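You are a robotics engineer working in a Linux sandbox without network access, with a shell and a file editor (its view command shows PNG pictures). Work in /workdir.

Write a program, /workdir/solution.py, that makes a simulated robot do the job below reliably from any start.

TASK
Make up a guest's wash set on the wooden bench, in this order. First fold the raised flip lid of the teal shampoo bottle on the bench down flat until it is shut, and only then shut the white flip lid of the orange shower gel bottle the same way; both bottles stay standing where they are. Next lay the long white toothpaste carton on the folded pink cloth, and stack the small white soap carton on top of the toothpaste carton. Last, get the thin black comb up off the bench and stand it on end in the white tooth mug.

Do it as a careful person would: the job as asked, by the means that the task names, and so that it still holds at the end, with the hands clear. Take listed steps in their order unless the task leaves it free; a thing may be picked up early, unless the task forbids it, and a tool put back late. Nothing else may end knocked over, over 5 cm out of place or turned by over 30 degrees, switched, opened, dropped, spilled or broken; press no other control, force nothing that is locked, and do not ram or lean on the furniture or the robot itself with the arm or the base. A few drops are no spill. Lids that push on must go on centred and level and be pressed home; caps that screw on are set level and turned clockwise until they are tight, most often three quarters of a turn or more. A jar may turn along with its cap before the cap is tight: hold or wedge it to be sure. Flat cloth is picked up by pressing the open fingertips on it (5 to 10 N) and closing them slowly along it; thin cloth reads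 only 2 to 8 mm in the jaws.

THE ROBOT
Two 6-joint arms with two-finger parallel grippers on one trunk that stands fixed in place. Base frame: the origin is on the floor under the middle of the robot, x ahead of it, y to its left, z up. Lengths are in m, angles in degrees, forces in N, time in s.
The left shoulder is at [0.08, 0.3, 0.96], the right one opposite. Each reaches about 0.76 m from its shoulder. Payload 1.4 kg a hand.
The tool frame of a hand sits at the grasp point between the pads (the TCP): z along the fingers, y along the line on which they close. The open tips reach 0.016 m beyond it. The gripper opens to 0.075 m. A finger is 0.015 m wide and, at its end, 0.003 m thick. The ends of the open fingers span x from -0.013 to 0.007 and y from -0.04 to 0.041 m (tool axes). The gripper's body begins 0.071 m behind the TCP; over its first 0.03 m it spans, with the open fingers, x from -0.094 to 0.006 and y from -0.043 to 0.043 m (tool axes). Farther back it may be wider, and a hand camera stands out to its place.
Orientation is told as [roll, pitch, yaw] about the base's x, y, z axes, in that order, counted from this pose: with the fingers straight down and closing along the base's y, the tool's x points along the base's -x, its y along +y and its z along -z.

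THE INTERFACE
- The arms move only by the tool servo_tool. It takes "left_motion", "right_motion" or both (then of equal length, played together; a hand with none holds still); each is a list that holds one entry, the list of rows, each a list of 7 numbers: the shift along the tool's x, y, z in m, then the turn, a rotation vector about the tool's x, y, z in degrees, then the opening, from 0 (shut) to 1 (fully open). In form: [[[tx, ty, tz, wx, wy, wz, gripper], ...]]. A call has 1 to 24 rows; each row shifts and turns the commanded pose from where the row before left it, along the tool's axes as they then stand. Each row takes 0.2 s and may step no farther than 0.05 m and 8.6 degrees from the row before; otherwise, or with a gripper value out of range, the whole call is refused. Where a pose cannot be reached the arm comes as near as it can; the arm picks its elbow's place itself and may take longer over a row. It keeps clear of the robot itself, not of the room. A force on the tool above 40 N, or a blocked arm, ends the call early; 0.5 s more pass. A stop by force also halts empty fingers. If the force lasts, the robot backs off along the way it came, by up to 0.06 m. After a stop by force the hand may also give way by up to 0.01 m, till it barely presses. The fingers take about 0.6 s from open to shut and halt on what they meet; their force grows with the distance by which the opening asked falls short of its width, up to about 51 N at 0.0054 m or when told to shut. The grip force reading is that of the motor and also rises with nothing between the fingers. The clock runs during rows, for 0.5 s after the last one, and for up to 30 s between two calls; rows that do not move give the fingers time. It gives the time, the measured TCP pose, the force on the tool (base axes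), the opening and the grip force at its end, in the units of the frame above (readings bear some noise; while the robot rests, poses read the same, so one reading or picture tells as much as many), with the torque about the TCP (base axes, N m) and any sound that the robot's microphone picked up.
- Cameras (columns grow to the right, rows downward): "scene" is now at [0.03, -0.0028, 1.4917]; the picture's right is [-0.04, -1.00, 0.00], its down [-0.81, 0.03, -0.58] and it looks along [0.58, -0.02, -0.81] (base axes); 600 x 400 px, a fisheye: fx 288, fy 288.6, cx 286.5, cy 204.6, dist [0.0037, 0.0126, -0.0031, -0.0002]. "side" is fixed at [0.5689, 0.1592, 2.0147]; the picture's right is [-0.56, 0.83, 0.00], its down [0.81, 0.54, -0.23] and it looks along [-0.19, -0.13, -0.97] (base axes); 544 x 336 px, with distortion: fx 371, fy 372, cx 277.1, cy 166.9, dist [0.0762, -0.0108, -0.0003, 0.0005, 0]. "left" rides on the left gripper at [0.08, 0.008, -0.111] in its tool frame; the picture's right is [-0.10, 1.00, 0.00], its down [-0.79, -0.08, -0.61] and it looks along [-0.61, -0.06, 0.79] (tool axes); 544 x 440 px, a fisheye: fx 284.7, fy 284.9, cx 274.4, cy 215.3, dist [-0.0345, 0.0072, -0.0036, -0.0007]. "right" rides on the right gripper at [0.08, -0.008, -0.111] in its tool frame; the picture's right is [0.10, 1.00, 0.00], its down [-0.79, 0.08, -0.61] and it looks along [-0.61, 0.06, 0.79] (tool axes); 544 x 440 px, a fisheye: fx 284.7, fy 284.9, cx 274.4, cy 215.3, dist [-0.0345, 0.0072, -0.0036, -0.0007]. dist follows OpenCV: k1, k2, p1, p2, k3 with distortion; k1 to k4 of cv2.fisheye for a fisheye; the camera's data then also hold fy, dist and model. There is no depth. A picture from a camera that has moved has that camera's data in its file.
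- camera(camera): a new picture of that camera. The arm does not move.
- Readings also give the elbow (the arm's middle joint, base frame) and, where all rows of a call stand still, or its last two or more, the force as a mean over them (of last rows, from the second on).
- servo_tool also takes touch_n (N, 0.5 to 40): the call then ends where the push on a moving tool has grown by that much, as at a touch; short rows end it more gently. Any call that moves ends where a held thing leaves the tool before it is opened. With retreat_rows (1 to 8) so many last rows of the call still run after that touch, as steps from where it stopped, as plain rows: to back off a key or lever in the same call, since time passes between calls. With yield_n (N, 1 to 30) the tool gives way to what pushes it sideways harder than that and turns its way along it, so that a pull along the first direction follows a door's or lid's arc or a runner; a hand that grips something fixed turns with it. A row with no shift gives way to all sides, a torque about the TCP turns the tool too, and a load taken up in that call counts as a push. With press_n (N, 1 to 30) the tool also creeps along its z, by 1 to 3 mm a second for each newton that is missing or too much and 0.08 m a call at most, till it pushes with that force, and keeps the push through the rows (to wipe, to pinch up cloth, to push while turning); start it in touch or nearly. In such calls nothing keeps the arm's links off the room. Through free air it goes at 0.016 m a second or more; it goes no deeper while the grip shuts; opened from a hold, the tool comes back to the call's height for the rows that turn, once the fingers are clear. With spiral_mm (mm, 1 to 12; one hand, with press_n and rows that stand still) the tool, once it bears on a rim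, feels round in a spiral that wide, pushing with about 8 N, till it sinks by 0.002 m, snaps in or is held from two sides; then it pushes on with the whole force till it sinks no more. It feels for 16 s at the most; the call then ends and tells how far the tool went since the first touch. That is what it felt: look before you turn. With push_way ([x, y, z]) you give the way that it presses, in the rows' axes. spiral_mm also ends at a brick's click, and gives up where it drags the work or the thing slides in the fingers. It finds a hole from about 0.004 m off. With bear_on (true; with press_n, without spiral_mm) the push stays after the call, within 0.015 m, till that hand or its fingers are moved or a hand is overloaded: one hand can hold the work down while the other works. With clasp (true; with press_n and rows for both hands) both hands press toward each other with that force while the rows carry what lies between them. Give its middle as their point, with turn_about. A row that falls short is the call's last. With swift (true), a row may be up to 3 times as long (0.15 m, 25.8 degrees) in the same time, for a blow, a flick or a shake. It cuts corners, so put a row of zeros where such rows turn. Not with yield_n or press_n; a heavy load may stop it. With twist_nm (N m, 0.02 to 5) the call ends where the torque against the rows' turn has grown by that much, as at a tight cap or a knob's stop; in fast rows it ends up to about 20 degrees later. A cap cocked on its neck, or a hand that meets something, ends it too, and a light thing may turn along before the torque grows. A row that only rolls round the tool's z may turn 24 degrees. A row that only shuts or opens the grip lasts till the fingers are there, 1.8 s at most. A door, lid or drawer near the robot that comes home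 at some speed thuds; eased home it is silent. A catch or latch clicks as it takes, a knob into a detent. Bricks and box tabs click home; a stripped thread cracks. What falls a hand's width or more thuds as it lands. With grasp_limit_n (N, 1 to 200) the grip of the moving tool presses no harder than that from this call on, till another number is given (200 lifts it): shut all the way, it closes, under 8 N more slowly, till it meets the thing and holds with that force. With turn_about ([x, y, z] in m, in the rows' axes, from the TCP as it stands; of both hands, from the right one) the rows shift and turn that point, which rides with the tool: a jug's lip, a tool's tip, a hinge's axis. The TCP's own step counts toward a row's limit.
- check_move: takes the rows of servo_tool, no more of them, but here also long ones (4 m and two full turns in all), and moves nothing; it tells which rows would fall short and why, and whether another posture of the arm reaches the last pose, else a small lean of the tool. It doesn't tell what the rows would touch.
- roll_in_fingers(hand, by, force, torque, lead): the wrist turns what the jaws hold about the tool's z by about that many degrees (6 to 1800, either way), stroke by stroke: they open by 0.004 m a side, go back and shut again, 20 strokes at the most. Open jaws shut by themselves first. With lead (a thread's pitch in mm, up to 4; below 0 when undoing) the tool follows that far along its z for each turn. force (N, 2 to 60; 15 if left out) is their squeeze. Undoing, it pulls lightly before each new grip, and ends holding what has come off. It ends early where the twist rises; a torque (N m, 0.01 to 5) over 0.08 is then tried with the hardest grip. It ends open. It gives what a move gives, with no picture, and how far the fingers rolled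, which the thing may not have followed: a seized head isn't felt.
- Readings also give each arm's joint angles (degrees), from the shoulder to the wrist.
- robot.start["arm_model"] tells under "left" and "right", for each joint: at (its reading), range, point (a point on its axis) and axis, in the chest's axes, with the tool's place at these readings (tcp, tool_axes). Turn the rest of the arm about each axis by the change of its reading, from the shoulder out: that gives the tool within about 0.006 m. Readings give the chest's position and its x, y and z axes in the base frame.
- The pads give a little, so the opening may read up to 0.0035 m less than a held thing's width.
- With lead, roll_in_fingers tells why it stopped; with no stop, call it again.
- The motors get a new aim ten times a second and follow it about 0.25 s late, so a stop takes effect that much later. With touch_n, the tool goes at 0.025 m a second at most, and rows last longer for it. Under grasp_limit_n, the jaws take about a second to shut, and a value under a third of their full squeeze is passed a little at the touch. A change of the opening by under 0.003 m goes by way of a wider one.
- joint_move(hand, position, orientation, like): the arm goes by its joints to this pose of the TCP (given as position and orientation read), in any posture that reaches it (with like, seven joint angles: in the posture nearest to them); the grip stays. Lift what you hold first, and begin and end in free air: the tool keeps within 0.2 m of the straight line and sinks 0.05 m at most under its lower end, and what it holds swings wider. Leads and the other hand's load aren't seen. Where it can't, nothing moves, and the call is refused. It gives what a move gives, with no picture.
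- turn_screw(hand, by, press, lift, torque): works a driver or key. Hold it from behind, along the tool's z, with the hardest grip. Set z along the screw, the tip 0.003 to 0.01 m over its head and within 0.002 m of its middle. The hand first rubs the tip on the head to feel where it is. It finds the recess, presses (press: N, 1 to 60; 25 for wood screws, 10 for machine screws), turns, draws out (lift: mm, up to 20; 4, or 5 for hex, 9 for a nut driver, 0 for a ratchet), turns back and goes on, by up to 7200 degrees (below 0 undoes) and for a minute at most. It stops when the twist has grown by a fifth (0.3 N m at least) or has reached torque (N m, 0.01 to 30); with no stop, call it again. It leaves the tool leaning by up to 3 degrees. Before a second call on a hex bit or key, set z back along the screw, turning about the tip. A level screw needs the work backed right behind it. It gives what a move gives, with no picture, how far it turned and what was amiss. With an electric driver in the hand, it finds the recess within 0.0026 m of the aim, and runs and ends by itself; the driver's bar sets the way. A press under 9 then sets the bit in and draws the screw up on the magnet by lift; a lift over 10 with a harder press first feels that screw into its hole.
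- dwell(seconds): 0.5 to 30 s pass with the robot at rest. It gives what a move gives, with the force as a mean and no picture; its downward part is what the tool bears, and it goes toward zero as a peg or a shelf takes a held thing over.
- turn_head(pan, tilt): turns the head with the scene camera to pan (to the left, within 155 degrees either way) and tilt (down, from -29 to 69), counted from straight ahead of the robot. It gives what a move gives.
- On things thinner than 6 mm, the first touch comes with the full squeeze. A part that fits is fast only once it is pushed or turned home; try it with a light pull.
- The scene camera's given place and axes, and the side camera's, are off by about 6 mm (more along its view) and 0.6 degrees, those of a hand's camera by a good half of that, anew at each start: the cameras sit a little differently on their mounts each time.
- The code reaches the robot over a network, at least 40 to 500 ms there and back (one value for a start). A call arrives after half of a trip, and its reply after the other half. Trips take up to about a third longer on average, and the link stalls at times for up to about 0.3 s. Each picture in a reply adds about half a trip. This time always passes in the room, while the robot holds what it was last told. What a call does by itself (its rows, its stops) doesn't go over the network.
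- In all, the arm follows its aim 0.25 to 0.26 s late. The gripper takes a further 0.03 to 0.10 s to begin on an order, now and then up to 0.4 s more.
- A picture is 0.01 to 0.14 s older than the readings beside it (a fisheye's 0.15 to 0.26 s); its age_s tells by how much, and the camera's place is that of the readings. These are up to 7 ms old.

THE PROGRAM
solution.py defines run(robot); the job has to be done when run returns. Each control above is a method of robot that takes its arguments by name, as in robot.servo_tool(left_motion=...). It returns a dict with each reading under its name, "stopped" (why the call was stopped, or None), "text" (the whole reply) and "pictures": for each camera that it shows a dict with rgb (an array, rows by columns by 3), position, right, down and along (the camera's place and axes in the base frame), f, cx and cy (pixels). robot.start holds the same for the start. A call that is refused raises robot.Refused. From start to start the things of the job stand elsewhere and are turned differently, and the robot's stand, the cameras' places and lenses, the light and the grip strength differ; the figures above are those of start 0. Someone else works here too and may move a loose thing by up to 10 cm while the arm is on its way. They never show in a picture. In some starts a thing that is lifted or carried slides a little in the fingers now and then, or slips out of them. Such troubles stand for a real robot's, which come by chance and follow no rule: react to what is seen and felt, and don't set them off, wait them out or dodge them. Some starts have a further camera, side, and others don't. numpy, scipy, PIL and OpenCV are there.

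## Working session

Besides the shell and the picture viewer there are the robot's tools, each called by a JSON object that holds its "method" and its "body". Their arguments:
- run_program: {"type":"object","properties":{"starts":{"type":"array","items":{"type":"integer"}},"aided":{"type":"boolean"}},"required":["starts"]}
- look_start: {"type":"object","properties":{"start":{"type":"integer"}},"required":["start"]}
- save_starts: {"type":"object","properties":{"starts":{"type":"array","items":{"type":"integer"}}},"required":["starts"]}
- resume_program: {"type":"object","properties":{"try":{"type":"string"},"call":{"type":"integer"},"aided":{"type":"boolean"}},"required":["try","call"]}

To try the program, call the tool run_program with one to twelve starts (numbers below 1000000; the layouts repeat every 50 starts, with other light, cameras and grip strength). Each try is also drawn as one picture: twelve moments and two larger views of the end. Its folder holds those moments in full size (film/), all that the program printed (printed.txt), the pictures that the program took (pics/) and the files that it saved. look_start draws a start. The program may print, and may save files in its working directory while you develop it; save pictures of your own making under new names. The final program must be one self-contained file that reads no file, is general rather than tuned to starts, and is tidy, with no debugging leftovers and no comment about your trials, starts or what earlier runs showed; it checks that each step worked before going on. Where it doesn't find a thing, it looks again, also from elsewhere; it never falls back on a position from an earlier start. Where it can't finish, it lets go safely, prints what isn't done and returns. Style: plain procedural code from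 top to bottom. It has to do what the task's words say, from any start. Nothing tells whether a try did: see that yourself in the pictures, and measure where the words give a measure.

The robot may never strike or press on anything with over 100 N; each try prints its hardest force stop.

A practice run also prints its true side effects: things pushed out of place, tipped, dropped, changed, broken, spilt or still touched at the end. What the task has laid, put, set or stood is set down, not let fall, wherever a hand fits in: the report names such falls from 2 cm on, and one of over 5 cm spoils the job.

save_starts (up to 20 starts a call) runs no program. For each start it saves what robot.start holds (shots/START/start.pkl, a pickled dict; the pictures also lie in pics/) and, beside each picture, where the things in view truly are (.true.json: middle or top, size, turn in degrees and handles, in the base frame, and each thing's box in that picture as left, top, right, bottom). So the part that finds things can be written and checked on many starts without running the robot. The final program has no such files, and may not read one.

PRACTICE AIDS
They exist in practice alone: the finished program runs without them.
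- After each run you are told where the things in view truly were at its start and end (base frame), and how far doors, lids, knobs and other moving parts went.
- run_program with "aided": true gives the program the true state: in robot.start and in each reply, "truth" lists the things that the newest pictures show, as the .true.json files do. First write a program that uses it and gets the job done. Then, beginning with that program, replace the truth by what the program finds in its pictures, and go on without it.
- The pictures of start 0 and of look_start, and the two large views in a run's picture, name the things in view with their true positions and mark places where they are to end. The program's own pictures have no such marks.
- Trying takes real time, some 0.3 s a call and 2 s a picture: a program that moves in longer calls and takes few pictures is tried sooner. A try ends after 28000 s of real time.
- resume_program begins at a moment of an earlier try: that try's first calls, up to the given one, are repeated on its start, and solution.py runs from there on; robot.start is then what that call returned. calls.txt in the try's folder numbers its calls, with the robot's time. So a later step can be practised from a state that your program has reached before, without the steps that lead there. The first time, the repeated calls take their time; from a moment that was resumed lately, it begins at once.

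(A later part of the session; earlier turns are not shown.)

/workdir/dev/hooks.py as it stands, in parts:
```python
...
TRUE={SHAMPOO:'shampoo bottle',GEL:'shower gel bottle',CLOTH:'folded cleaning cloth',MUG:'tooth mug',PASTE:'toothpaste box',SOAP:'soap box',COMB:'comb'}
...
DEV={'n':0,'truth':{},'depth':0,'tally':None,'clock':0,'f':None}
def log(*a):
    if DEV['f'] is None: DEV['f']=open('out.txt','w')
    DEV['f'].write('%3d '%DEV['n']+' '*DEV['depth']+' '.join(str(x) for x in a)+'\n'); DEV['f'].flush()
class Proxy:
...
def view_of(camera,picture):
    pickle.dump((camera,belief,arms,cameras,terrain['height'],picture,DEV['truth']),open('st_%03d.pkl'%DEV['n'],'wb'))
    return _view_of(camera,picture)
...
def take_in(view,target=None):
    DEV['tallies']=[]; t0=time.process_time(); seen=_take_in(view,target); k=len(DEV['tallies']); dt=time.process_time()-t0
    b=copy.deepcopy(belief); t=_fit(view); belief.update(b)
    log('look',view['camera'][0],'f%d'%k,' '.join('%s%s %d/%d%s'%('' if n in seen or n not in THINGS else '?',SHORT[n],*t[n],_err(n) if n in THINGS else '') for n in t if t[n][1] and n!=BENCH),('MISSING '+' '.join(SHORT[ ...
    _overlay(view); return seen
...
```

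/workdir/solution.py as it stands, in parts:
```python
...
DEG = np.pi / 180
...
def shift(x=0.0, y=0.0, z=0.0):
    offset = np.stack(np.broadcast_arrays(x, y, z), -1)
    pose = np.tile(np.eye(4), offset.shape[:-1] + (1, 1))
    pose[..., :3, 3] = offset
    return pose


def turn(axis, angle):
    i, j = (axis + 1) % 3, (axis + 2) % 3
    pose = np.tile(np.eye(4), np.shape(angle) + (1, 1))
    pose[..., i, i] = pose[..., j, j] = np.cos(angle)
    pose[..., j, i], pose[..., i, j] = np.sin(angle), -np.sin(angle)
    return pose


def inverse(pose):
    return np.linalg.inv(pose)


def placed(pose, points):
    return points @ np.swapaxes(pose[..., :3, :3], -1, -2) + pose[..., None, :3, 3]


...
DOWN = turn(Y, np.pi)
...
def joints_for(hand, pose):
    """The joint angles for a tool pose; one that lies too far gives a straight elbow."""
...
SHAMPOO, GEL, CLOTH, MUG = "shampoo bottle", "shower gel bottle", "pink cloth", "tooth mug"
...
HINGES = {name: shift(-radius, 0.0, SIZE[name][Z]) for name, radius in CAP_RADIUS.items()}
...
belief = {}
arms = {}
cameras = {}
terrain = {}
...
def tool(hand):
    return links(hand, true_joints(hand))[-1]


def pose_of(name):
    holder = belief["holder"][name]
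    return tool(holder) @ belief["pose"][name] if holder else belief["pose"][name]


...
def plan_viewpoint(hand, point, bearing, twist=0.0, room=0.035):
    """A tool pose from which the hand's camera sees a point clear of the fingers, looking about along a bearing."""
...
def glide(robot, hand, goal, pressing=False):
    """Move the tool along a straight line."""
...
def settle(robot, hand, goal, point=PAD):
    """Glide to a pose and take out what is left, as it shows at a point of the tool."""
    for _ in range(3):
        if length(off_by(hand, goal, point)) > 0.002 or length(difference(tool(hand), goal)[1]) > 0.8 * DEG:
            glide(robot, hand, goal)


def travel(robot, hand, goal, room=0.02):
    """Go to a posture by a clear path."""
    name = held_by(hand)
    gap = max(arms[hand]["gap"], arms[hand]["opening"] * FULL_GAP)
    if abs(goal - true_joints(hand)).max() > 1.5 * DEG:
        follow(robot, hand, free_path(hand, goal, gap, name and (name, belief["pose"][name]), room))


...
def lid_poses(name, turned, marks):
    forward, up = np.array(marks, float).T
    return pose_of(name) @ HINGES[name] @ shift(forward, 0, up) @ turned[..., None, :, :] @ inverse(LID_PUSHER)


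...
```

View /workdir/view/a.png

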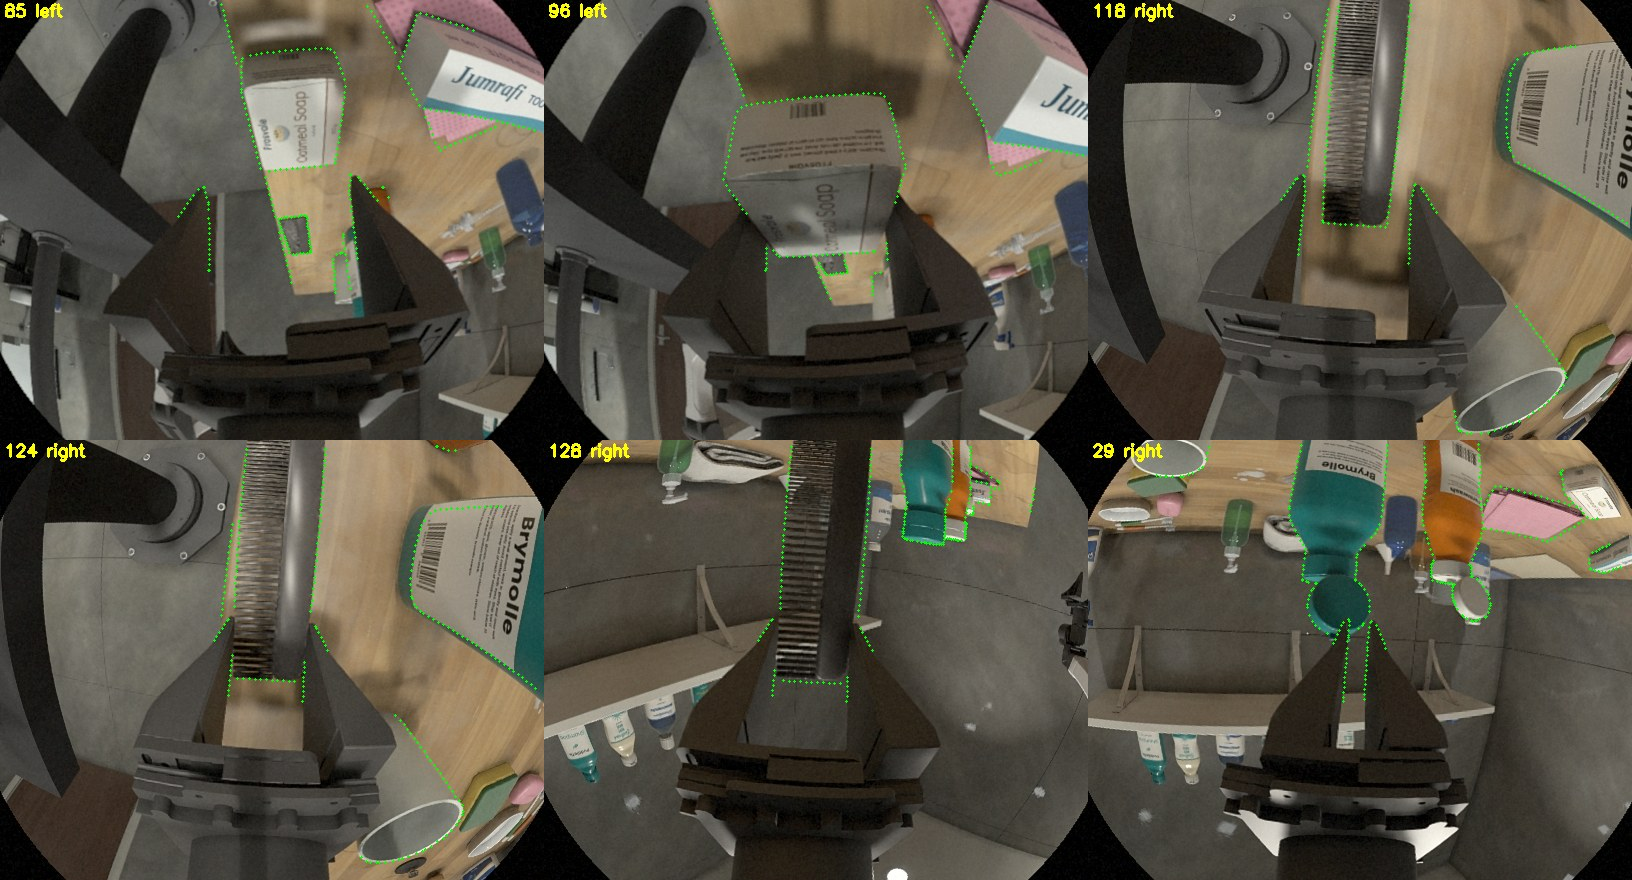

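{"method": "run_program", "body": {"starts": [1,2,3,4,5,9,12,24], "aided": true}}

```text
start 1: the program ran to its end; ended at 779 s after 354 calls; force stops 0; side effects: tumbler tipped; comb on the floor; tumbler was pushed out of place; picture: runs/011_start1/film.png
truly, at the start (base frame, m): shampoo bottle flip lid middle [0.578, -0.25, 1.064], turned to 110.0 degrees (shut 0.0, open 150.0); shower gel bottle flip lid middle [0.58, -0.13, 1.044], turned to 110.0 degrees (shut 0.0, open 150.0); toothpaste box middle [0.555, 0.293, 0.869], turned 6.0 degrees; folded cleaning cloth middle [0.728, 0.098, 0.86], turned 89.0 degrees; soap box middle [0.515, 0.05, 0.867], turned 90.0 degrees; comb middle [0.551, -0.173, 0.852], turned -92.0 degrees; tooth mug middle [0.561, -0.391, 0.9], turned -22.0 degrees; shampoo bottle middle [0.61, -0.25, 0.947], turned 90.0 degrees; shower gel bottle middle [0.61, -0.13, 0.938], turned 90.0 degrees; soap pump head middle [0.81, -0.26, 0.864], slid to -0.0 (shut 0.0, open 0.012); cleaning cupboard drawer middle [0.781, 0.34, 0.729], slid to 0.0 (shut 0.0, open 0.575); soap pump middle [0.842, -0.191, 0.866], turned -30.0 degrees; right soap cupboard door middle [0.537, -0.284, 0.461], turned to 0.0 degrees (shut 0.0, open 108.0)
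truly, at the end (base frame, m): shampoo bottle flip lid middle [0.61, -0.25, 1.05], turned to -0.0 degrees (shut 0.0, open 150.0); shower gel bottle flip lid middle [0.615, -0.133, 1.03], turned to -0.0 degrees (shut 0.0, open 150.0); toothpaste box middle [0.724, 0.098, 0.889], turned -22.0 degrees; folded cleaning cloth middle [0.728, 0.098, 0.86], turned 89.0 degrees; soap box middle [0.697, 0.108, 0.925], turned 158.0 degrees; comb middle [-0.045, -0.701, 0.002], turned 175.0 degrees; tooth mug middle [0.574, -0.377, 0.881], turned 37.0 degrees; hand towel middle [-0.198, 0.682, 1.02], its own corners [[-0.342, 0.666, 0.868], [-0.057, 0.669, 0.871], [-0.061, 0.701, 0.898], [-0.338, 0.692, 0.9]], 7% lying open
truly, parts that move: shampoo bottle flip lid turns from 0 (shut) to 150 (open) degrees: 110 at the start, -0 to 110 on the way, -0 at the end; shower gel bottle flip lid turns from 0 (shut) to 150 (open) degrees: 110 at the start, -0 to 110 on the way, -0 at the end; soap pump head slides from 0 (shut) to 12 (open) mm: -0 at the start, -0 to -0 on the way, -0 at the end; cleaning cupboard drawer slides from 0 (shut) to 575 (open) mm: 0 at the start, 0 to 0 on the way, 0 at the end; right soap cupboard door turns from 0 (shut) to 108 (open) degrees: 0 at the start, 0 to 0 on the way, 0 at the end; left soap cupboard door turns from 0 (shut) to 108 (open) degrees: 0 at the start, 0 to 0 on the way, 0 at the end; top drawer chest drawer slides from 0 (shut) to 575 (open) mm: 0 at the start, 0 to 0 on the way, 0 at the end
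Trouble at 114 can't set the soap carton down as it is held
Trouble at 194 stopped in row 2 (right hand): the held thing left the tool; the commanded pose is now the measured one
Trouble at 235 the comb caught on the mug
Trouble at 243 can't set the comb down as it is held
Trouble at 258 the comb isn't where it was
Trouble at 292 can't find the comb
Trouble at 323 can't find the comb
Trouble at 354 can't find the comb
Not done: stand the comb in the mug

start 2: the program ran to its end; ended at 205 s after 96 calls; force stops 0; side effects: shower gel tipped; shower gel was pushed out of place; picture: runs/011_start2/film.png
truly, at the start (base frame, m): shampoo bottle flip lid middle [0.578, -0.15, 1.064], turned to 110.0 degrees (shut 0.0, open 150.0); shower gel bottle flip lid middle [0.58, -0.03, 1.044], turned to 110.0 degrees (shut 0.0, open 150.0); toothpaste box middle [0.607, 0.358, 0.869], turned 179.0 degrees; folded cleaning cloth middle [0.65, 0.17, 0.86], turned 90.0 degrees; soap box middle [0.515, 0.15, 0.867], turned 90.0 degrees; comb middle [0.525, -0.057, 0.852], turned -98.0 degrees; tooth mug middle [0.697, -0.282, 0.9], turned -94.0 degrees; shampoo bottle middle [0.61, -0.15, 0.947], turned 90.0 degrees; shower gel bottle middle [0.61, -0.03, 0.938], turned 90.0 degrees; sponge middle [0.82, -0.39, 0.866]; soap pump head middle [0.81, -0.16, 0.864], slid to -0.0 (shut 0.0, open 0.012); cleaning cupboard drawer middle [0.781, 0.44, 0.729], slid to 0.0 (shut 0.0, open 0.575)
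truly, at the end (base frame, m): shampoo bottle flip lid middle [0.61, -0.15, 1.05], turned to -0.0 degrees (shut 0.0, open 150.0); shower gel bottle flip lid middle [0.822, -0.021, 0.899], turned to 106.4 degrees (shut 0.0, open 150.0); toothpaste box middle [0.607, 0.358, 0.869], turned 179.0 degrees; folded cleaning cloth middle [0.65, 0.17, 0.86], turned 90.0 degrees; soap box middle [0.515, 0.15, 0.867], turned 90.0 degrees; comb middle [0.525, -0.057, 0.852], turned -98.0 degrees; tooth mug middle [0.697, -0.282, 0.9], turned -94.0 degrees; hand towel middle [-0.198, 0.782, 1.02], its own corners [[-0.342, 0.766, 0.868], [-0.057, 0.769, 0.871], [-0.061, 0.801, 0.898], [-0.338, 0.792, 0.9]], 7% lying open
truly, parts that move: shampoo bottle flip lid turns from 0 (shut) to 150 (open) degrees: 110 at the start, -0 to 110 on the way, -0 at the end; shower gel bottle flip lid turns from 0 (shut) to 150 (open) degrees: 110 at the start, 106.4 to 110 on the way, 106.4 at the end; soap pump head slides from 0 (shut) to 12 (open) mm: -0 at the start, -0 to -0 on the way, -0 at the end; cleaning cupboard drawer slides from 0 (shut) to 575 (open) mm: 0 at the start, 0 to 0 on the way, 0 at the end
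Trouble at 62 the bottle isn't where it was
Trouble at 70 the bottle isn't where it was
Trouble at 78 the bottle isn't where it was
Trouble at 86 the bottle isn't where it was
Trouble at 94 the bottle isn't where it was
Not done: shut the shower gel bottle's lid; lay the toothpaste carton on the cloth; stack the soap carton on the toothpaste carton; stand the comb in the mug

start 3: the program ran to its end; ended at 558 s after 219 calls; force stops 0; side effects: shower gel tipped; shower gel was pushed out of place; picture: runs/011_start3/film.png
truly, at the start (base frame, m): shampoo bottle flip lid middle [0.578, -0.15, 1.064], turned to 110.0 degrees (shut 0.0, open 150.0); shower gel bottle flip lid middle [0.58, -0.03, 1.044], turned to 110.0 degrees (shut 0.0, open 150.0); toothpaste box middle [0.576, 0.399, 0.869], turned 53.0 degrees; folded cleaning cloth middle [0.667, 0.186, 0.86], turned -94.0 degrees; soap box middle [0.515, 0.15, 0.867], turned 90.0 degrees; comb middle [0.509, -0.061, 0.852], turned -93.0 degrees; tooth mug middle [0.567, -0.384, 0.9], turned 142.0 degrees; shampoo bottle middle [0.61, -0.15, 0.947], turned 90.0 degrees; shower gel bottle middle [0.61, -0.03, 0.938], turned 90.0 degrees; sponge middle [0.82, -0.39, 0.866]; soap pump head middle [0.81, -0.16, 0.864], slid to -0.0 (shut 0.0, open 0.012); cleaning cupboard drawer middle [0.781, 0.44, 0.729], slid to 0.0 (shut 0.0, open 0.575)
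truly, at the end (base frame, m): shampoo bottle flip lid middle [0.61, -0.15, 1.05], turned to -0.0 degrees (shut 0.0, open 150.0); shower gel bottle flip lid middle [0.823, -0.024, 0.898], turned to 101.0 degrees (shut 0.0, open 150.0); toothpaste box middle [0.578, 0.472, 0.869], turned 54.0 degrees; folded cleaning cloth middle [0.667, 0.186, 0.86], turned -94.0 degrees; soap box middle [0.515, 0.15, 0.867], turned 90.0 degrees; comb middle [0.509, -0.061, 0.852], turned -93.0 degrees; tooth mug middle [0.567, -0.384, 0.9], turned 142.0 degrees; hand towel middle [-0.198, 0.782, 1.02], its own corners [[-0.342, 0.766, 0.868], [-0.057, 0.769, 0.871], [-0.061, 0.801, 0.898], [-0.338, 0.792, 0.9]], 7% lying open
truly, parts that move: shampoo bottle flip lid turns from 0 (shut) to 150 (open) degrees: 110 at the start, -0 to 110 on the way, -0 at the end; shower gel bottle flip lid turns from 0 (shut) to 150 (open) degrees: 110 at the start, 101 to 110 on the way, 101 at the end; soap pump head slides from 0 (shut) to 12 (open) mm: -0 at the start, -0 to -0 on the way, -0 at the end; cleaning cupboard drawer slides from 0 (shut) to 575 (open) mm: 0 at the start, 0 to 0 on the way, 0 at the end; pump sleeve turns from 0 (shut) to 360 (open) degrees: -0 at the start, -0 to -0 on the way, -0 at the end
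Trouble at 88 can't find the shower gel bottle
Trouble at 119 can't find the shower gel bottle
Trouble at 151 can't find the shower gel bottle
Trouble at 186 can't find the shower gel bottle
Trouble at 219 can't find the shower gel bottle
Not done: shut the shower gel bottle's lid; lay the toothpaste carton on the cloth; stack the soap carton on the toothpaste carton; stand the comb in the mug

start 4: the program ran to its end; ended at 498 s after 208 calls; force stops 0; side effects: none; picture: runs/011_start4/film.png
truly, at the start (base frame, m): shampoo bottle flip lid middle [0.478, -0.25, 1.064], turned to 110.0 degrees (shut 0.0, open 150.0); shower gel bottle flip lid middle [0.48, -0.13, 1.044], turned to 110.0 degrees (shut 0.0, open 150.0); toothpaste box middle [0.615, 0.243, 0.869], turned 152.0 degrees; folded cleaning cloth middle [0.565, 0.049, 0.86], turned -169.0 degrees; soap box middle [0.415, 0.05, 0.867], turned 90.0 degrees; comb middle [0.414, -0.242, 0.852], turned 86.0 degrees; tooth mug middle [0.589, -0.302, 0.9], turned 5.0 degrees; shampoo bottle middle [0.51, -0.25, 0.947], turned 90.0 degrees; shower gel bottle middle [0.51, -0.13, 0.938], turned 90.0 degrees; cleaning cupboard drawer middle [0.681, 0.34, 0.729], slid to 0.0 (shut 0.0, open 0.575); soap pump head middle [0.71, -0.26, 0.864], slid to -0.0 (shut 0.0, open 0.012); face cloth middle [0.783, 0.457, 0.853], its own corners [[0.916, 0.33, 0.854], [0.911, 0.58, 0.853], [0.659, 0.578, 0.854], [0.664, 0.329, 0.853]], 100% lying open; soap refill bottle middle [0.81, 0.21, 0.951], turned -100.0 degrees; soap pump middle [0.742, -0.191, 0.866], turned -30.0 degrees; right soap cupboard door middle [0.437, -0.284, 0.461], turned to 0.0 degrees (shut 0.0, open 108.0)
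truly, at the end (base frame, m): shampoo bottle flip lid middle [0.51, -0.25, 1.05], turned to -0.0 degrees (shut 0.0, open 150.0); shower gel bottle flip lid middle [0.51, -0.13, 1.03], turned to -0.0 degrees (shut 0.0, open 150.0); toothpaste box middle [0.57, 0.043, 0.889], turned 152.0 degrees; folded cleaning cloth middle [0.565, 0.049, 0.86], turned -169.0 degrees; soap box middle [0.569, 0.044, 0.925], turned 152.0 degrees; comb middle [0.591, -0.305, 0.946], turned -138.0 degrees; tooth mug middle [0.589, -0.302, 0.9], turned 5.0 degrees
truly, parts that move: shampoo bottle flip lid turns from 0 (shut) to 150 (open) degrees: 110 at the start, -0 to 110 on the way, -0 at the end; shower gel bottle flip lid turns from 0 (shut) to 150 (open) degrees: 110 at the start, -0 to 110 on the way, -0 at the end; cleaning cupboard drawer slides from 0 (shut) to 575 (open) mm: 0 at the start, 0 to 0 on the way, 0 at the end; soap pump head slides from 0 (shut) to 12 (open) mm: -0 at the start, -0 to -0 on the way, -0 at the end; right soap cupboard door turns from 0 (shut) to 108 (open) degrees: 0 at the start, 0 to 0 on the way, 0 at the end; left soap cupboard door turns from 0 (shut) to 108 (open) degrees: 0 at the start, 0 to 0 on the way, 0 at the end; pump sleeve turns from 0 (shut) to 360 (open) degrees: 0 at the start, 0 to 0 on the way, 0 at the end
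Trouble at 176 can't reach the comb
Trouble at 184 can't reach the comb
Trouble at 192 can't reach the comb
Trouble at 200 can't reach the comb
Trouble at 208 can't reach the comb
Not done: stand the comb in the mug

start 5: the program ran to its end; ended at 583 s after 218 calls; force stops 0; side effects: shower gel tipped; shower gel was pushed out of place; picture: runs/011_start5/film.png
truly, at the start (base frame, m): shampoo bottle flip lid middle [0.478, -0.1, 1.064], turned to 110.0 degrees (shut 0.0, open 150.0); shower gel bottle flip lid middle [0.48, 0.02, 1.044], turned to 110.0 degrees (shut 0.0, open 150.0); toothpaste box middle [0.516, 0.434, 0.869], turned -153.0 degrees; folded cleaning cloth middle [0.572, 0.243, 0.86], turned -85.0 degrees; soap box middle [0.408, 0.242, 0.867], turned 82.0 degrees; comb middle [0.445, -0.053, 0.852], turned -87.0 degrees; tooth mug middle [0.427, -0.208, 0.9], turned -151.0 degrees; shampoo bottle middle [0.51, -0.1, 0.947], turned 90.0 degrees; shower gel bottle middle [0.51, 0.02, 0.938], turned 90.0 degrees; sponge middle [0.72, -0.34, 0.866]; cleaning cupboard drawer middle [0.681, 0.49, 0.729], slid to 0.0 (shut 0.0, open 0.575); soap pump head middle [0.71, -0.11, 0.864], slid to -0.0 (shut 0.0, open 0.012)
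truly, at the end (base frame, m): shampoo bottle flip lid middle [0.51, -0.1, 1.05], turned to -0.0 degrees (shut 0.0, open 150.0); shower gel bottle flip lid middle [0.724, 0.01, 0.898], turned to 102.8 degrees (shut 0.0, open 150.0); toothpaste box middle [0.516, 0.434, 0.869], turned -153.0 degrees; folded cleaning cloth middle [0.572, 0.243, 0.86], turned -85.0 degrees; soap box middle [0.408, 0.242, 0.867], turned 82.0 degrees; comb middle [0.445, -0.053, 0.852], turned -87.0 degrees; tooth mug middle [0.427, -0.208, 0.9], turned -151.0 degrees
truly, parts that move: shampoo bottle flip lid turns from 0 (shut) to 150 (open) degrees: 110 at the start, -0 to 110 on the way, -0 at the end; shower gel bottle flip lid turns from 0 (shut) to 150 (open) degrees: 110 at the start, 102.8 to 110 on the way, 102.8 at the end; cleaning cupboard drawer slides from 0 (shut) to 575 (open) mm: 0 at the start, 0 to 0 on the way, 0 at the end; soap pump head slides from 0 (shut) to 12 (open) mm: -0 at the start, -0 to -0 on the way, -0 at the end; top drawer chest drawer slides from 0 (shut) to 575 (open) mm: 0 at the start, 0 to 0 on the way, 0 at the end
Trouble at 86 can't find the shower gel bottle
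Trouble at 119 can't find the shower gel bottle
Trouble at 152 can't find the shower gel bottle
Trouble at 185 can't find the shower gel bottle
Trouble at 218 can't find the shower gel bottle
Not done: shut the shower gel bottle's lid; lay the toothpaste carton on the cloth; stack the soap carton on the toothpaste carton; stand the comb in the mug

start 9: the program ran to its end; ended at 584 s after 198 calls; force stops 0; side effects: shampoo bottle tipped; soap bottle/cap was pushed out of place; shampoo bottle was pushed out of place; picture: runs/011_start9/film.png
truly, at the start (base frame, m): shampoo bottle flip lid middle [0.578, -0.15, 1.064], turned to 110.0 degrees (shut 0.0, open 150.0); shower gel bottle flip lid middle [0.58, -0.03, 1.044], turned to 110.0 degrees (shut 0.0, open 150.0); toothpaste box middle [0.733, 0.344, 0.869], turned -161.0 degrees; folded cleaning cloth middle [0.65, 0.17, 0.86], turned 90.0 degrees; soap box middle [0.515, 0.15, 0.867], turned 90.0 degrees; comb middle [0.531, -0.037, 0.852], turned -98.0 degrees; tooth mug middle [0.573, -0.384, 0.9], turned 142.0 degrees; shampoo bottle middle [0.61, -0.15, 0.947], turned 90.0 degrees; shower gel bottle middle [0.61, -0.03, 0.938], turned 90.0 degrees; sponge middle [0.82, -0.39, 0.866]; soap pump head middle [0.81, -0.16, 0.864], slid to -0.0 (shut 0.0, open 0.012); cleaning cupboard drawer middle [0.781, 0.44, 0.729], slid to 0.0 (shut 0.0, open 0.575)
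truly, at the end (base frame, m): shampoo bottle flip lid middle [0.846, -0.165, 0.928], turned to 111.0 degrees (shut 0.0, open 150.0); shower gel bottle flip lid middle [0.58, -0.03, 1.044], turned to 110.0 degrees (shut 0.0, open 150.0); toothpaste box middle [0.733, 0.344, 0.869], turned -161.0 degrees; folded cleaning cloth middle [0.65, 0.17, 0.86], turned 90.0 degrees; soap box middle [0.515, 0.15, 0.867], turned 90.0 degrees; comb middle [0.531, -0.037, 0.852], turned -98.0 degrees; tooth mug middle [0.573, -0.384, 0.9], turned 142.0 degrees; hand towel middle [-0.198, 0.782, 1.02], its own corners [[-0.342, 0.766, 0.868], [-0.057, 0.769, 0.871], [-0.061, 0.801, 0.898], [-0.338, 0.792, 0.9]], 7% lying open
truly, parts that move: shampoo bottle flip lid turns from 0 (shut) to 150 (open) degrees: 110 at the start, 110 to 111 on the way, 111 at the end; shower gel bottle flip lid turns from 0 (shut) to 150 (open) degrees: 110 at the start, 110 to 110 on the way, 110 at the end; soap pump head slides from 0 (shut) to 12 (open) mm: -0 at the start, -0 to -0 on the way, -0 at the end; cleaning cupboard drawer slides from 0 (shut) to 575 (open) mm: 0 at the start, 0 to 0 on the way, 0 at the end
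Trouble at 74 can't find the shampoo bottle
Trouble at 105 can't find the shampoo bottle
Trouble at 136 can't find the shampoo bottle
Trouble at 167 can't find the shampoo bottle
Trouble at 198 can't find the shampoo bottle
Not done: shut the shampoo bottle's lid; shut the shower gel bottle's lid; lay the toothpaste carton on the cloth; stack the soap carton on the toothpaste carton; stand the comb in the mug

start 12: the program ran to its end; ended at 544 s after 215 calls; force stops 0; side effects: shower gel tipped; shower gel was pushed out of place; picture: runs/011_start12/film.png
truly, at the start (base frame, m): shampoo bottle flip lid middle [0.578, -0.15, 1.064], turned to 110.0 degrees (shut 0.0, open 150.0); shower gel bottle flip lid middle [0.58, -0.03, 1.044], turned to 110.0 degrees (shut 0.0, open 150.0); toothpaste box middle [0.67, 0.401, 0.869], turned 113.0 degrees; folded cleaning cloth middle [0.702, 0.183, 0.86], turned 8.0 degrees; soap box middle [0.515, 0.15, 0.867], turned 90.0 degrees; comb middle [0.535, -0.089, 0.852], turned 91.0 degrees; tooth mug middle [0.535, -0.375, 0.9], turned -10.0 degrees; shampoo bottle middle [0.61, -0.15, 0.947], turned 90.0 degrees; shower gel bottle middle [0.61, -0.03, 0.938], turned 90.0 degrees; sponge middle [0.82, -0.39, 0.866]; soap pump head middle [0.81, -0.16, 0.864], slid to -0.0 (shut 0.0, open 0.012); cleaning cupboard drawer middle [0.781, 0.44, 0.729], slid to 0.0 (shut 0.0, open 0.575)
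truly, at the end (base frame, m): shampoo bottle flip lid middle [0.61, -0.15, 1.05], turned to -0.0 degrees (shut 0.0, open 150.0); shower gel bottle flip lid middle [0.825, -0.021, 0.899], turned to 105.2 degrees (shut 0.0, open 150.0); toothpaste box middle [0.67, 0.401, 0.869], turned 113.0 degrees; folded cleaning cloth middle [0.702, 0.183, 0.86], turned 8.0 degrees; soap box middle [0.515, 0.15, 0.867], turned 90.0 degrees; comb middle [0.535, -0.089, 0.852], turned 91.0 degrees; tooth mug middle [0.535, -0.375, 0.9], turned -10.0 degrees; hand towel middle [-0.198, 0.782, 1.02], its own corners [[-0.342, 0.766, 0.868], [-0.057, 0.769, 0.871], [-0.061, 0.801, 0.898], [-0.338, 0.792, 0.9]], 7% lying open
truly, parts that move: shampoo bottle flip lid turns from 0 (shut) to 150 (open) degrees: 110 at the start, -0 to 110 on the way, -0 at the end; shower gel bottle flip lid turns from 0 (shut) to 150 (open) degrees: 110 at the start, 105.2 to 110 on the way, 105.2 at the end; soap pump head slides from 0 (shut) to 12 (open) mm: -0 at the start, -0 to -0 on the way, -0 at the end; cleaning cupboard drawer slides from 0 (shut) to 575 (open) mm: 0 at the start, 0 to 0 on the way, 0 at the end
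Trouble at 89 can't find the shower gel bottle
Trouble at 120 can't find the shower gel bottle
Trouble at 152 can't find the shower gel bottle
Trouble at 184 can't find the shower gel bottle
Trouble at 215 can't find the shower gel bottle
Not done: shut the shower gel bottle's lid; lay the toothpaste carton on the cloth; stack the soap carton on the toothpaste carton; stand the comb in the mug

start 24: the program ran to its end; ended at 518 s after 211 calls; force stops 0; side effects: shower gel tipped; shower gel was pushed out of place; picture: runs/011_start24/film.png
truly, at the start (base frame, m): shampoo bottle flip lid middle [0.578, -0.15, 1.064], turned to 110.0 degrees (shut 0.0, open 150.0); shower gel bottle flip lid middle [0.58, -0.03, 1.044], turned to 110.0 degrees (shut 0.0, open 150.0); toothpaste box middle [0.657, 0.359, 0.869], turned 85.0 degrees; folded cleaning cloth middle [0.676, 0.137, 0.86], turned 3.0 degrees; soap box middle [0.521, 0.119, 0.867], turned 99.0 degrees; comb middle [0.512, -0.119, 0.852], turned 92.0 degrees; tooth mug middle [0.707, -0.333, 0.9], turned -127.0 degrees; shampoo bottle middle [0.61, -0.15, 0.947], turned 90.0 degrees; shower gel bottle middle [0.61, -0.03, 0.938], turned 90.0 degrees; sponge middle [0.82, -0.39, 0.866]; soap pump head middle [0.81, -0.16, 0.864], slid to -0.0 (shut 0.0, open 0.012); cleaning cupboard drawer middle [0.781, 0.44, 0.729], slid to 0.0 (shut 0.0, open 0.575)
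truly, at the end (base frame, m): shampoo bottle flip lid middle [0.61, -0.15, 1.05], turned to -0.0 degrees (shut 0.0, open 150.0); shower gel bottle flip lid middle [0.822, -0.026, 0.898], turned to 103.3 degrees (shut 0.0, open 150.0); toothpaste box middle [0.657, 0.359, 0.869], turned 85.0 degrees; folded cleaning cloth middle [0.676, 0.137, 0.86], turned 3.0 degrees; soap box middle [0.521, 0.119, 0.867], turned 99.0 degrees; comb middle [0.512, -0.119, 0.852], turned 92.0 degrees; tooth mug middle [0.707, -0.333, 0.9], turned -127.0 degrees; hand towel middle [-0.198, 0.782, 1.02], its own corners [[-0.342, 0.766, 0.868], [-0.057, 0.769, 0.871], [-0.061, 0.801, 0.898], [-0.338, 0.792, 0.9]], 7% lying open
truly, parts that move: shampoo bottle flip lid turns from 0 (shut) to 150 (open) degrees: 110 at the start, -0 to 110 on the way, -0 at the end; shower gel bottle flip lid turns from 0 (shut) to 150 (open) degrees: 110 at the start, 103.3 to 110 on the way, 103.3 at the end; soap pump head slides from 0 (shut) to 12 (open) mm: -0 at the start, -0 to -0 on the way, -0 at the end; cleaning cupboard drawer slides from 0 (shut) to 575 (open) mm: 0 at the start, 0 to 0 on the way, 0 at the end; top drawer chest drawer slides from 0 (shut) to 575 (open) mm: 0 at the start, 0 to 0 on the way, 0 at the end
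Trouble at 87 can't find the shower gel bottle
Trouble at 118 can't find the shower gel bottle
Trouble at 149 can't find the shower gel bottle
Trouble at 180 can't find the shower gel bottle
Trouble at 211 can't find the shower gel bottle
Not done: shut the shower gel bottle's lid; lay the toothpaste carton on the cloth; stack the soap carton on the toothpaste carton; stand the comb in the mug
```

```bash
cd /workdir; for s in 1 2 3 4 5 9 12 24; do echo "== $s"; awk '/# shut_lid/{c++} c>=1&&c<=2' runs/011_start$s/out.txt | grep -v "free_path\|find\|set_fing" | awk '/# lay/{exit} {print}' | sed -E 's/ (clot|mug|comb|past|soap|fing|\?[a-z]+) [0-9]+\/[0-9]+(\[[^]]*\])?//g' | cut -c1-130 | grep -v "look s\|# ->" | head -16; done
```

```text
== 1
 20 # shut_lid shampoo bottle
 21 = plan_lid ('right', array([ -0.,   0., -60.]))
 24 look r f1 teal 68/69[8 8 2 1d] oran 59/74[8 9 1 1d] 
 25 = settle (array([-1.1,  0.1, -0.5]), np.float64(0.3))
 26 look r f1 teal 66/72[8 8 2 1d] oran 69/89[8 8 1 1d] 
 26 = settle (array([-1.1, -0.4, -0.1]), np.float64(0.4))
 27 !! servo_tool stopped None heard click
 30 = lid_looks_shut (True, [(47, 72), (66, 68)], -0.0)
 31 # shut_lid shower gel bottle
 32 = plan_lid ('right', array([ -0.,   0., -60.]))
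 35 look r f2 teal 68/70[6 7 1 1d] oran 55/68[7 8 1 1d] 
 37 = settle (array([ 0. , -0.4,  0.6]), np.float64(0.6))
 38 look r f3 teal 81/82[6 7 2 1d] oran 65/76[7 7 1 1d] 
 38 = settle (array([-0.1, -0.6,  0.5]), np.float64(0.7))
 39 !! servo_tool stopped None heard click
 42 = lid_looks_shut (True, [(41, 75), (61, 73)], -0.0)
== 2
 21 # shut_lid shampoo bottle
 22 = plan_lid ('right', array([ -0.,   0., -60.]))
 25 look r f1 teal 69/74[-5 2 1 1d] oran 58/78[-5 2 1 -1d] 
 28 = settle (array([0.2, 0.7, 1.5]), np.float64(0.6))
 29 look r f5 teal 65/77[-5 2 1 1d] oran 73/91[-5 2 1 -1d] 
 29 = settle (array([-0. ,  0.8,  0.9]), np.float64(0.6))
 30 !! servo_tool stopped None heard click
 33 = lid_looks_shut (True, [(50, 77), (70, 73)], -0.0)
 34 # shut_lid shower gel bottle
 35 = plan_lid ('right', array([ 30.,   0., -65.]))
 39 look r f2 teal 49/51[-5 1 1 1d] oran 62/70[-5 1 0 0d] 
 41 = settle (array([ 1.4, -0.8, -1. ]), np.float64(0.1))
 42 look r f4 teal 59/64[-5 1 1 1d] oran 76/88[-5 1 0 0d] 
 42 = settle (array([ 0.2,  1. , -1.7]), np.float64(0.2))
 55 = lid_looks_shut (False, [(3, 77), (1, 66)], 106.4)
 57 # g
== 3
 21 # shut_lid shampoo bottle
 22 = plan_lid ('right', array([ -0.,   0., -60.]))
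 25 look r f1 teal 64/68[2 -7 1 -1d] oran 63/76[4 -8 0 -1d] 
 27 = settle (array([-0.4, -0.2, -1. ]), np.float64(0.2))
 28 look r f5 teal 58/74[2 -7 1 -1d] oran 68/88[4 -8 0 -0d] 
 28 = settle (array([-1.3,  0.3, -0.5]), np.float64(0.4))
 30 !! servo_tool stopped None heard click
 33 = lid_looks_shut (True, [(43, 68), (63, 65)], -0.0)
 34 # shut_lid shower gel bottle
 35 = plan_lid ('right', array([ 30.,   0., -65.]))
 39 look r f1 teal 48/50[2 -7 1 -1d] oran 64/71[4 -8 0 -0d] 
 41 = settle (array([-0.1, -0.8, -1.5]), np.float64(0.5))
 42 look r f3 teal 58/63[2 -7 1 -1d] oran 70/84[4 -8 0 -0d] 
 43 = settle (array([-0.7, -0.1, -0.8]), np.float64(0.2))
 56 = lid_looks_shut (False, [(2, 67), (3, 56)], 101.0)
 57 # g
== 4
 20 # shut_lid shampoo bottle
 21 = plan_lid ('right', array([ -0.,   0., -60.]))
 24 look r f1 teal 67/71[3 -2 1 0d] oran 63/77[4 -2 0 -0d] 
 25 = settle (array([-0.1, -1.2,  0.3]), np.float64(0.4))
 26 look r f7 teal 62/78[3 -2 1 0d] oran 73/89[4 -2 0 -0d] 
 26 = settle (array([ 0. ,  0.3, -0.1]), np.float64(0.2))
 27 !! servo_tool stopped None heard click
 30 = lid_looks_shut (True, [(43, 69), (62, 66)], -0.0)
 31 # shut_lid shower gel bottle
 32 = plan_lid ('right', array([ 10.,   0., -60.]))
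 35 look r f2 teal 68/70[3 -2 1 0d] oran 65/74[4 -2 0 0d] 
 36 = settle (array([-0.2,  1.5,  1.3]), np.float64(0.3))
 37 look r f1 teal 78/87[3 -2 1 0d] oran 77/83[5 -2 0 0d] 
 38 = settle (array([ 0.2, -0.8, -1. ]), np.float64(0.3))
 39 !! servo_tool stopped None heard click
 42 = lid_looks_shut (True, [(40, 72), (58, 66)], -0.0)
== 5
 20 # shut_lid shampoo bottle
 21 = plan_lid ('right', array([ 20.,   0., -65.]))
 24 look r f1 teal 69/72[5 5 1 2d] oran 55/77[3 5 1 1d] 
 25 = settle (array([-0.9, -0.1, -0.1]), np.float64(0.7))
 26 look r f1 teal 75/82[5 6 1 2d] oran 70/93[3 5 1 2d] 
 26 = settle (array([-1.9,  0.4, -0. ]), np.float64(0.7))
 27 !! servo_tool stopped None heard click
 30 = lid_looks_shut (True, [(35, 67), (59, 60)], -0.0)
 31 # shut_lid shower gel bottle
 32 = plan_lid ('left', array([-40.,   0., -65.]))
 35 look l f2 teal 76/82[2 8 1 2d] oran 65/77[-1 8 1 2d] 
 38 = settle (array([-1. , -0.3, -0.3]), np.float64(0.6))
 39 look l f3 teal 83/92[1 8 1 2d] oran 72/88[-1 8 0 1d] 
 39 = settle (array([-1.4, -0.9, -0.3]), np.float64(0.5))
 52 = lid_looks_shut (False, [(2, 65), (3, 57)], 102.8)
 53 # g
== 9
 21 # shut_lid shampoo bottle
 22 = plan_lid ('right', array([ -0.,   0., -65.]))
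 25 look r f1 teal 67/67[17 4 1 1d] oran 51/70[15 3 0 0d] 
 26 = settle (array([ 0.3,  0.7, -1. ]), np.float64(0.3))
 27 look r f1 teal 70/77[17 4 1 1d] oran 75/89[15 3 0 1d] 
 29 = settle (array([ 0.1, -1.5, -1.1]), np.float64(0.8))
 42 = lid_looks_shut (False, [(4, 67), (4, 62)], 111.0)
 43 # g
 43 > clear_hands
 43 # shut_lid shampoo bottle
 52  look l f1 oran 110/116[15 4 0 1d] MISSING teal
 55  look l f1 MISSING teal
 58  look r f1 oran 26/28[15 4 0 1d] MISSING teal
 61  look r f1 oran 88/101[15 4 0 1d] MISSING teal
 64  look l f2 MISSING teal
 67  look l f1 oran 90/94[15 4 0 1d] MISSING teal
== 12
 20 # shut_lid shampoo bottle
 21 = plan_lid ('right', array([ -0.,   0., -60.]))
 24 look r f1 teal 67/71[-0 -5 2 0d] oran 61/78[1 -5 1 -0d] 
 25 = settle (array([ 0.7, -0.5,  0.2]), np.float64(0.7))
 26 look r f1 teal 69/74[-0 -5 1 0d] oran 70/90[1 -6 1 -0d] 
 27 = settle (array([ 0.7, -0.6, -1.6]), np.float64(0.5))
 28 !! servo_tool stopped None heard click
 31 = lid_looks_shut (True, [(48, 74), (68, 71)], -0.0)
 32 # shut_lid shower gel bottle
 33 = plan_lid ('right', array([ 30.,   0., -65.]))
 37 look r f2 teal 50/51[-2 -7 1 0d] oran 61/68[-0 -7 1 0d] 
 40 = settle (array([-0.5,  0.1, -2.1]), np.float64(0.8))
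 41 look r f1 teal 57/63[-2 -7 1 0d] oran 78/86[-0 -7 1 0d] 
 44 = settle (array([ 0.9, -0.8,  0.8]), np.float64(0.5))
 57 = lid_looks_shut (False, [(2, 73), (1, 64)], 105.2)
 58 # g
== 24
 20 # shut_lid shampoo bottle
 21 = plan_lid ('right', array([ -0.,   0., -60.]))
 24 look r f1 teal 71/72[2 -1 1 2d] oran 58/76[2 -1 0 -2d] 
 26 = settle (array([ 0.1,  0.5, -0.1]), np.float64(0.2))
 27 look r f1 teal 66/73[2 -1 1 1d] oran 73/93[2 -1 1 -1d] 
 27 = settle (array([-0.3,  0.5,  0.1]), np.float64(0.2))
 28 !! servo_tool stopped None heard click
 31 = lid_looks_shut (True, [(45, 70), (66, 68)], -0.0)
 32 # shut_lid shower gel bottle
 33 = plan_lid ('right', array([ 20.,   0., -65.]))
 37 look r f2 teal 56/57[1 -1 1 1d] oran 56/70[2 -1 0 -0d] 
 38 = settle (array([-0.7,  1.4,  1.1]), np.float64(0.6))
 39 look r f1 teal 67/71[1 -1 1 1d] oran 79/84[2 -1 0 -0d] 
 41 = settle (array([0.5, 1.6, 0.2]), np.float64(0.6))
 54 = lid_looks_shut (False, [(5, 68), (12, 62)], 103.3)
 56 # g
```

```bash
cd /workdir; cat > dev/resume.py <<'E'

def restore(path):
    import glob
    camera,b,a,c,h,pic,T=pickle.load(open(glob.glob(path)[0],'rb'))
    belief.update(b); arms.update(a); cameras.update(c); terrain.update(height=h); DEV['truth']=T
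    DEV['n']=int(path[-7:-4]); return camera,pic
E
cat > dev/x1.py <<'E'
def lidlog(robot,hand,name,tag):
    r=robot.camera(camera=hand); T=DEV['truth']; L=T.get(TRUE[name]+' flip lid',{}); B=T.get(TRUE[name],{})
    p=placed(inverse(pose_of(name)@HINGES[name])@tool(hand),np.array([[.006,0,.016],[-.005,0,.016]]))*1000
    log(tag,'low',p[0],'up',p[1][[0,2]],'lid',L.get('now'),'pivot',np.array(L.get('pivot',[0,0,0]))*1000,'tilt',B.get('tilt'))
def run(robot):
    robot=Proxy(robot); cam,pic=restore('/workdir/runs/011_start2/st_042.pkl'); take_in(view_of(cam,pic),GEL)
    name=GEL; hand='right'; turned=turn(Z,30*DEG)@turn(Y,-65*DEG)@DOWN
    P=(pose_of(name)@HINGES[name])[:3,3]
    eye=shift(*(P+[-.01,0,.02]))@turn(Z,-90*DEG)@turn(Y,105*DEG)@turn(Z,-90*DEG)@shift(z=-.2)@turn(X,-25*DEG)
    g=plan_viewpoint('left',P,-75*DEG,0,.02)
    if g is not None: travel(robot,'left',joints_for('left',g))
    settle(robot,hand,lid_poses(name,turned,[(-.04,.028)])[0])
    for x in (-.032,-.026,-.02,-.014,-.008):
        glide(robot,hand,lid_poses(name,turned,[(x,.028+max(0,x+.02)*.3)])[0],True); lidlog(robot,hand,name,x); robot.camera(camera='left')
E
cat src/?_*.py dev/hooks.py dev/resume.py dev/x1.py > solution.py
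```

```text
(no output)
```

{"method": "resume_program", "body": {"try": "runs/011_start2", "call": 42, "aided": true}}

```text
start 2: the program ran to its end; ended at 108 s after 19 calls; force stops 0; side effects: shower gel lid is still touched; picture: runs/012_start2/film.png
truly, at the start (base frame, m): shampoo bottle flip lid middle [0.578, -0.15, 1.064], turned to 110.0 degrees (shut 0.0, open 150.0); shower gel bottle flip lid middle [0.58, -0.03, 1.044], turned to 110.0 degrees (shut 0.0, open 150.0); toothpaste box middle [0.607, 0.358, 0.869], turned 179.0 degrees; folded cleaning cloth middle [0.65, 0.17, 0.86], turned 90.0 degrees; soap box middle [0.515, 0.15, 0.867], turned 90.0 degrees; comb middle [0.525, -0.057, 0.852], turned -98.0 degrees; tooth mug middle [0.697, -0.282, 0.9], turned -94.0 degrees; shampoo bottle middle [0.61, -0.15, 0.947], turned 90.0 degrees; shower gel bottle middle [0.61, -0.03, 0.938], turned 90.0 degrees; sponge middle [0.82, -0.39, 0.866]; soap pump head middle [0.81, -0.16, 0.864], slid to -0.0 (shut 0.0, open 0.012); cleaning cupboard drawer middle [0.781, 0.44, 0.729], slid to 0.0 (shut 0.0, open 0.575)
truly, at the end (base frame, m): shampoo bottle flip lid middle [0.61, -0.15, 1.05], turned to -0.0 degrees (shut 0.0, open 150.0); shower gel bottle flip lid middle [0.597, -0.03, 1.047], turned to 107.3 degrees (shut 0.0, open 150.0); toothpaste box middle [0.607, 0.358, 0.869], turned 179.0 degrees; folded cleaning cloth middle [0.65, 0.17, 0.86], turned 90.0 degrees; soap box middle [0.515, 0.15, 0.867], turned 90.0 degrees; comb middle [0.525, -0.057, 0.852], turned -98.0 degrees; tooth mug middle [0.697, -0.282, 0.9], turned -94.0 degrees; shower gel bottle middle [0.617, -0.03, 0.939], turned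 90.0 degrees; shampoo bottle middle [0.61, -0.15, 0.947], turned 90.0 degrees; soap bottle middle [0.82, 0.03, 0.906], turned -90.0 degrees; soap pump middle [0.842, -0.091, 0.866], turned -30.0 degrees; soap pump head middle [0.81, -0.16, 0.864], slid to -0.0 (shut 0.0, open 0.012); bottle cap middle [0.91, 0.31, 1.048], turned -100.0 degrees
truly, parts that move: shampoo bottle flip lid turns from 0 (shut) to 150 (open) degrees: 110 at the start, -0 to 110 on the way, -0 at the end; shower gel bottle flip lid turns from 0 (shut) to 150 (open) degrees: 110 at the start, 107.3 to 110 on the way, 107.3 at the end; soap pump head slides from 0 (shut) to 12 (open) mm: -0 at the start, -0 to -0 on the way, -0 at the end; cleaning cupboard drawer slides from 0 (shut) to 575 (open) mm: 0 at the start, 0 to 0 on the way, 0 at the end
```

```bash
cd /workdir; cut -c1-170 runs/012_start2/out.txt; ls runs/012_start2/pics | grep png | tr '\n' ' '; python - <<'E'
import cv2,glob,numpy as np
L=sorted(glob.glob('runs/012_start2/pics/*left.png'))[-5:]; R=sorted(glob.glob('runs/012_start2/pics/*right.png'))[-5:]
f=lambda p:(255*(cv2.imread(p)/255)**.7).astype(np.uint8)
a=np.hstack([cv2.resize(f(p)[60:240,190:370],None,fx=2.4,fy=2.4,interpolation=cv2.INTER_CUBIC) for p in L[1::2]+L[-1:]])
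b=np.hstack([cv2.resize(f(p)[80:260,180:360],None,fx=2.4,fy=2.4,interpolation=cv2.INTER_CUBIC) for p in R[1::2]+R[-1:]])
cv2.imwrite('view/a.png',np.vstack([a,b]))
E
```

```text
 42 look r f4 teal 59/64[-5 1 1 1d] oran 76/88[-5 1 0 0d] clot 37/41[-12 3 -0 -1d] past 38/43[-6 2 0 -0d] soap 17/18[-6 2 -0 0d] fing 5/50 
 42 = free_path ('l', 1, array([-23.,  28.,  39.,  70.,  21.,  69.]))
 46 = settle (array([ 1.2, -0.6, -0.3]), np.float64(0.6))
 48 -0.032 low [-33.6  -1.3  24.1] up [-29.6  34.1] lid 110.0 pivot [ 590.  -30. 1027.] tilt 0
 51 -0.026 low [-27.3  -0.2  25.7] up [-23.3  35.7] lid 108.5 pivot [ 591.  -30. 1027.] tilt 0
 54 -0.02 low [-21.9   0.2  27.3] up [-17.9  37.3] lid 107.8 pivot [ 595.  -29. 1027.] tilt 2
 57 -0.014 low [-15.8  -0.3  28.7] up [-11.8  38.7] lid 107.4 pivot [ 600.  -30. 1028.] tilt 3
 60 -0.008 low [-9.6 -0.6 29.9] up [-5.6 39.8] lid 107.3 pivot [ 605.  -30. 1029.] tilt 5
055_right.png 062_right.png 063_left.png 066_right.png 067_left.png 069_right.png 070_left.png 072_right.png 073_left.png 075_right.png 076_left.png 
```

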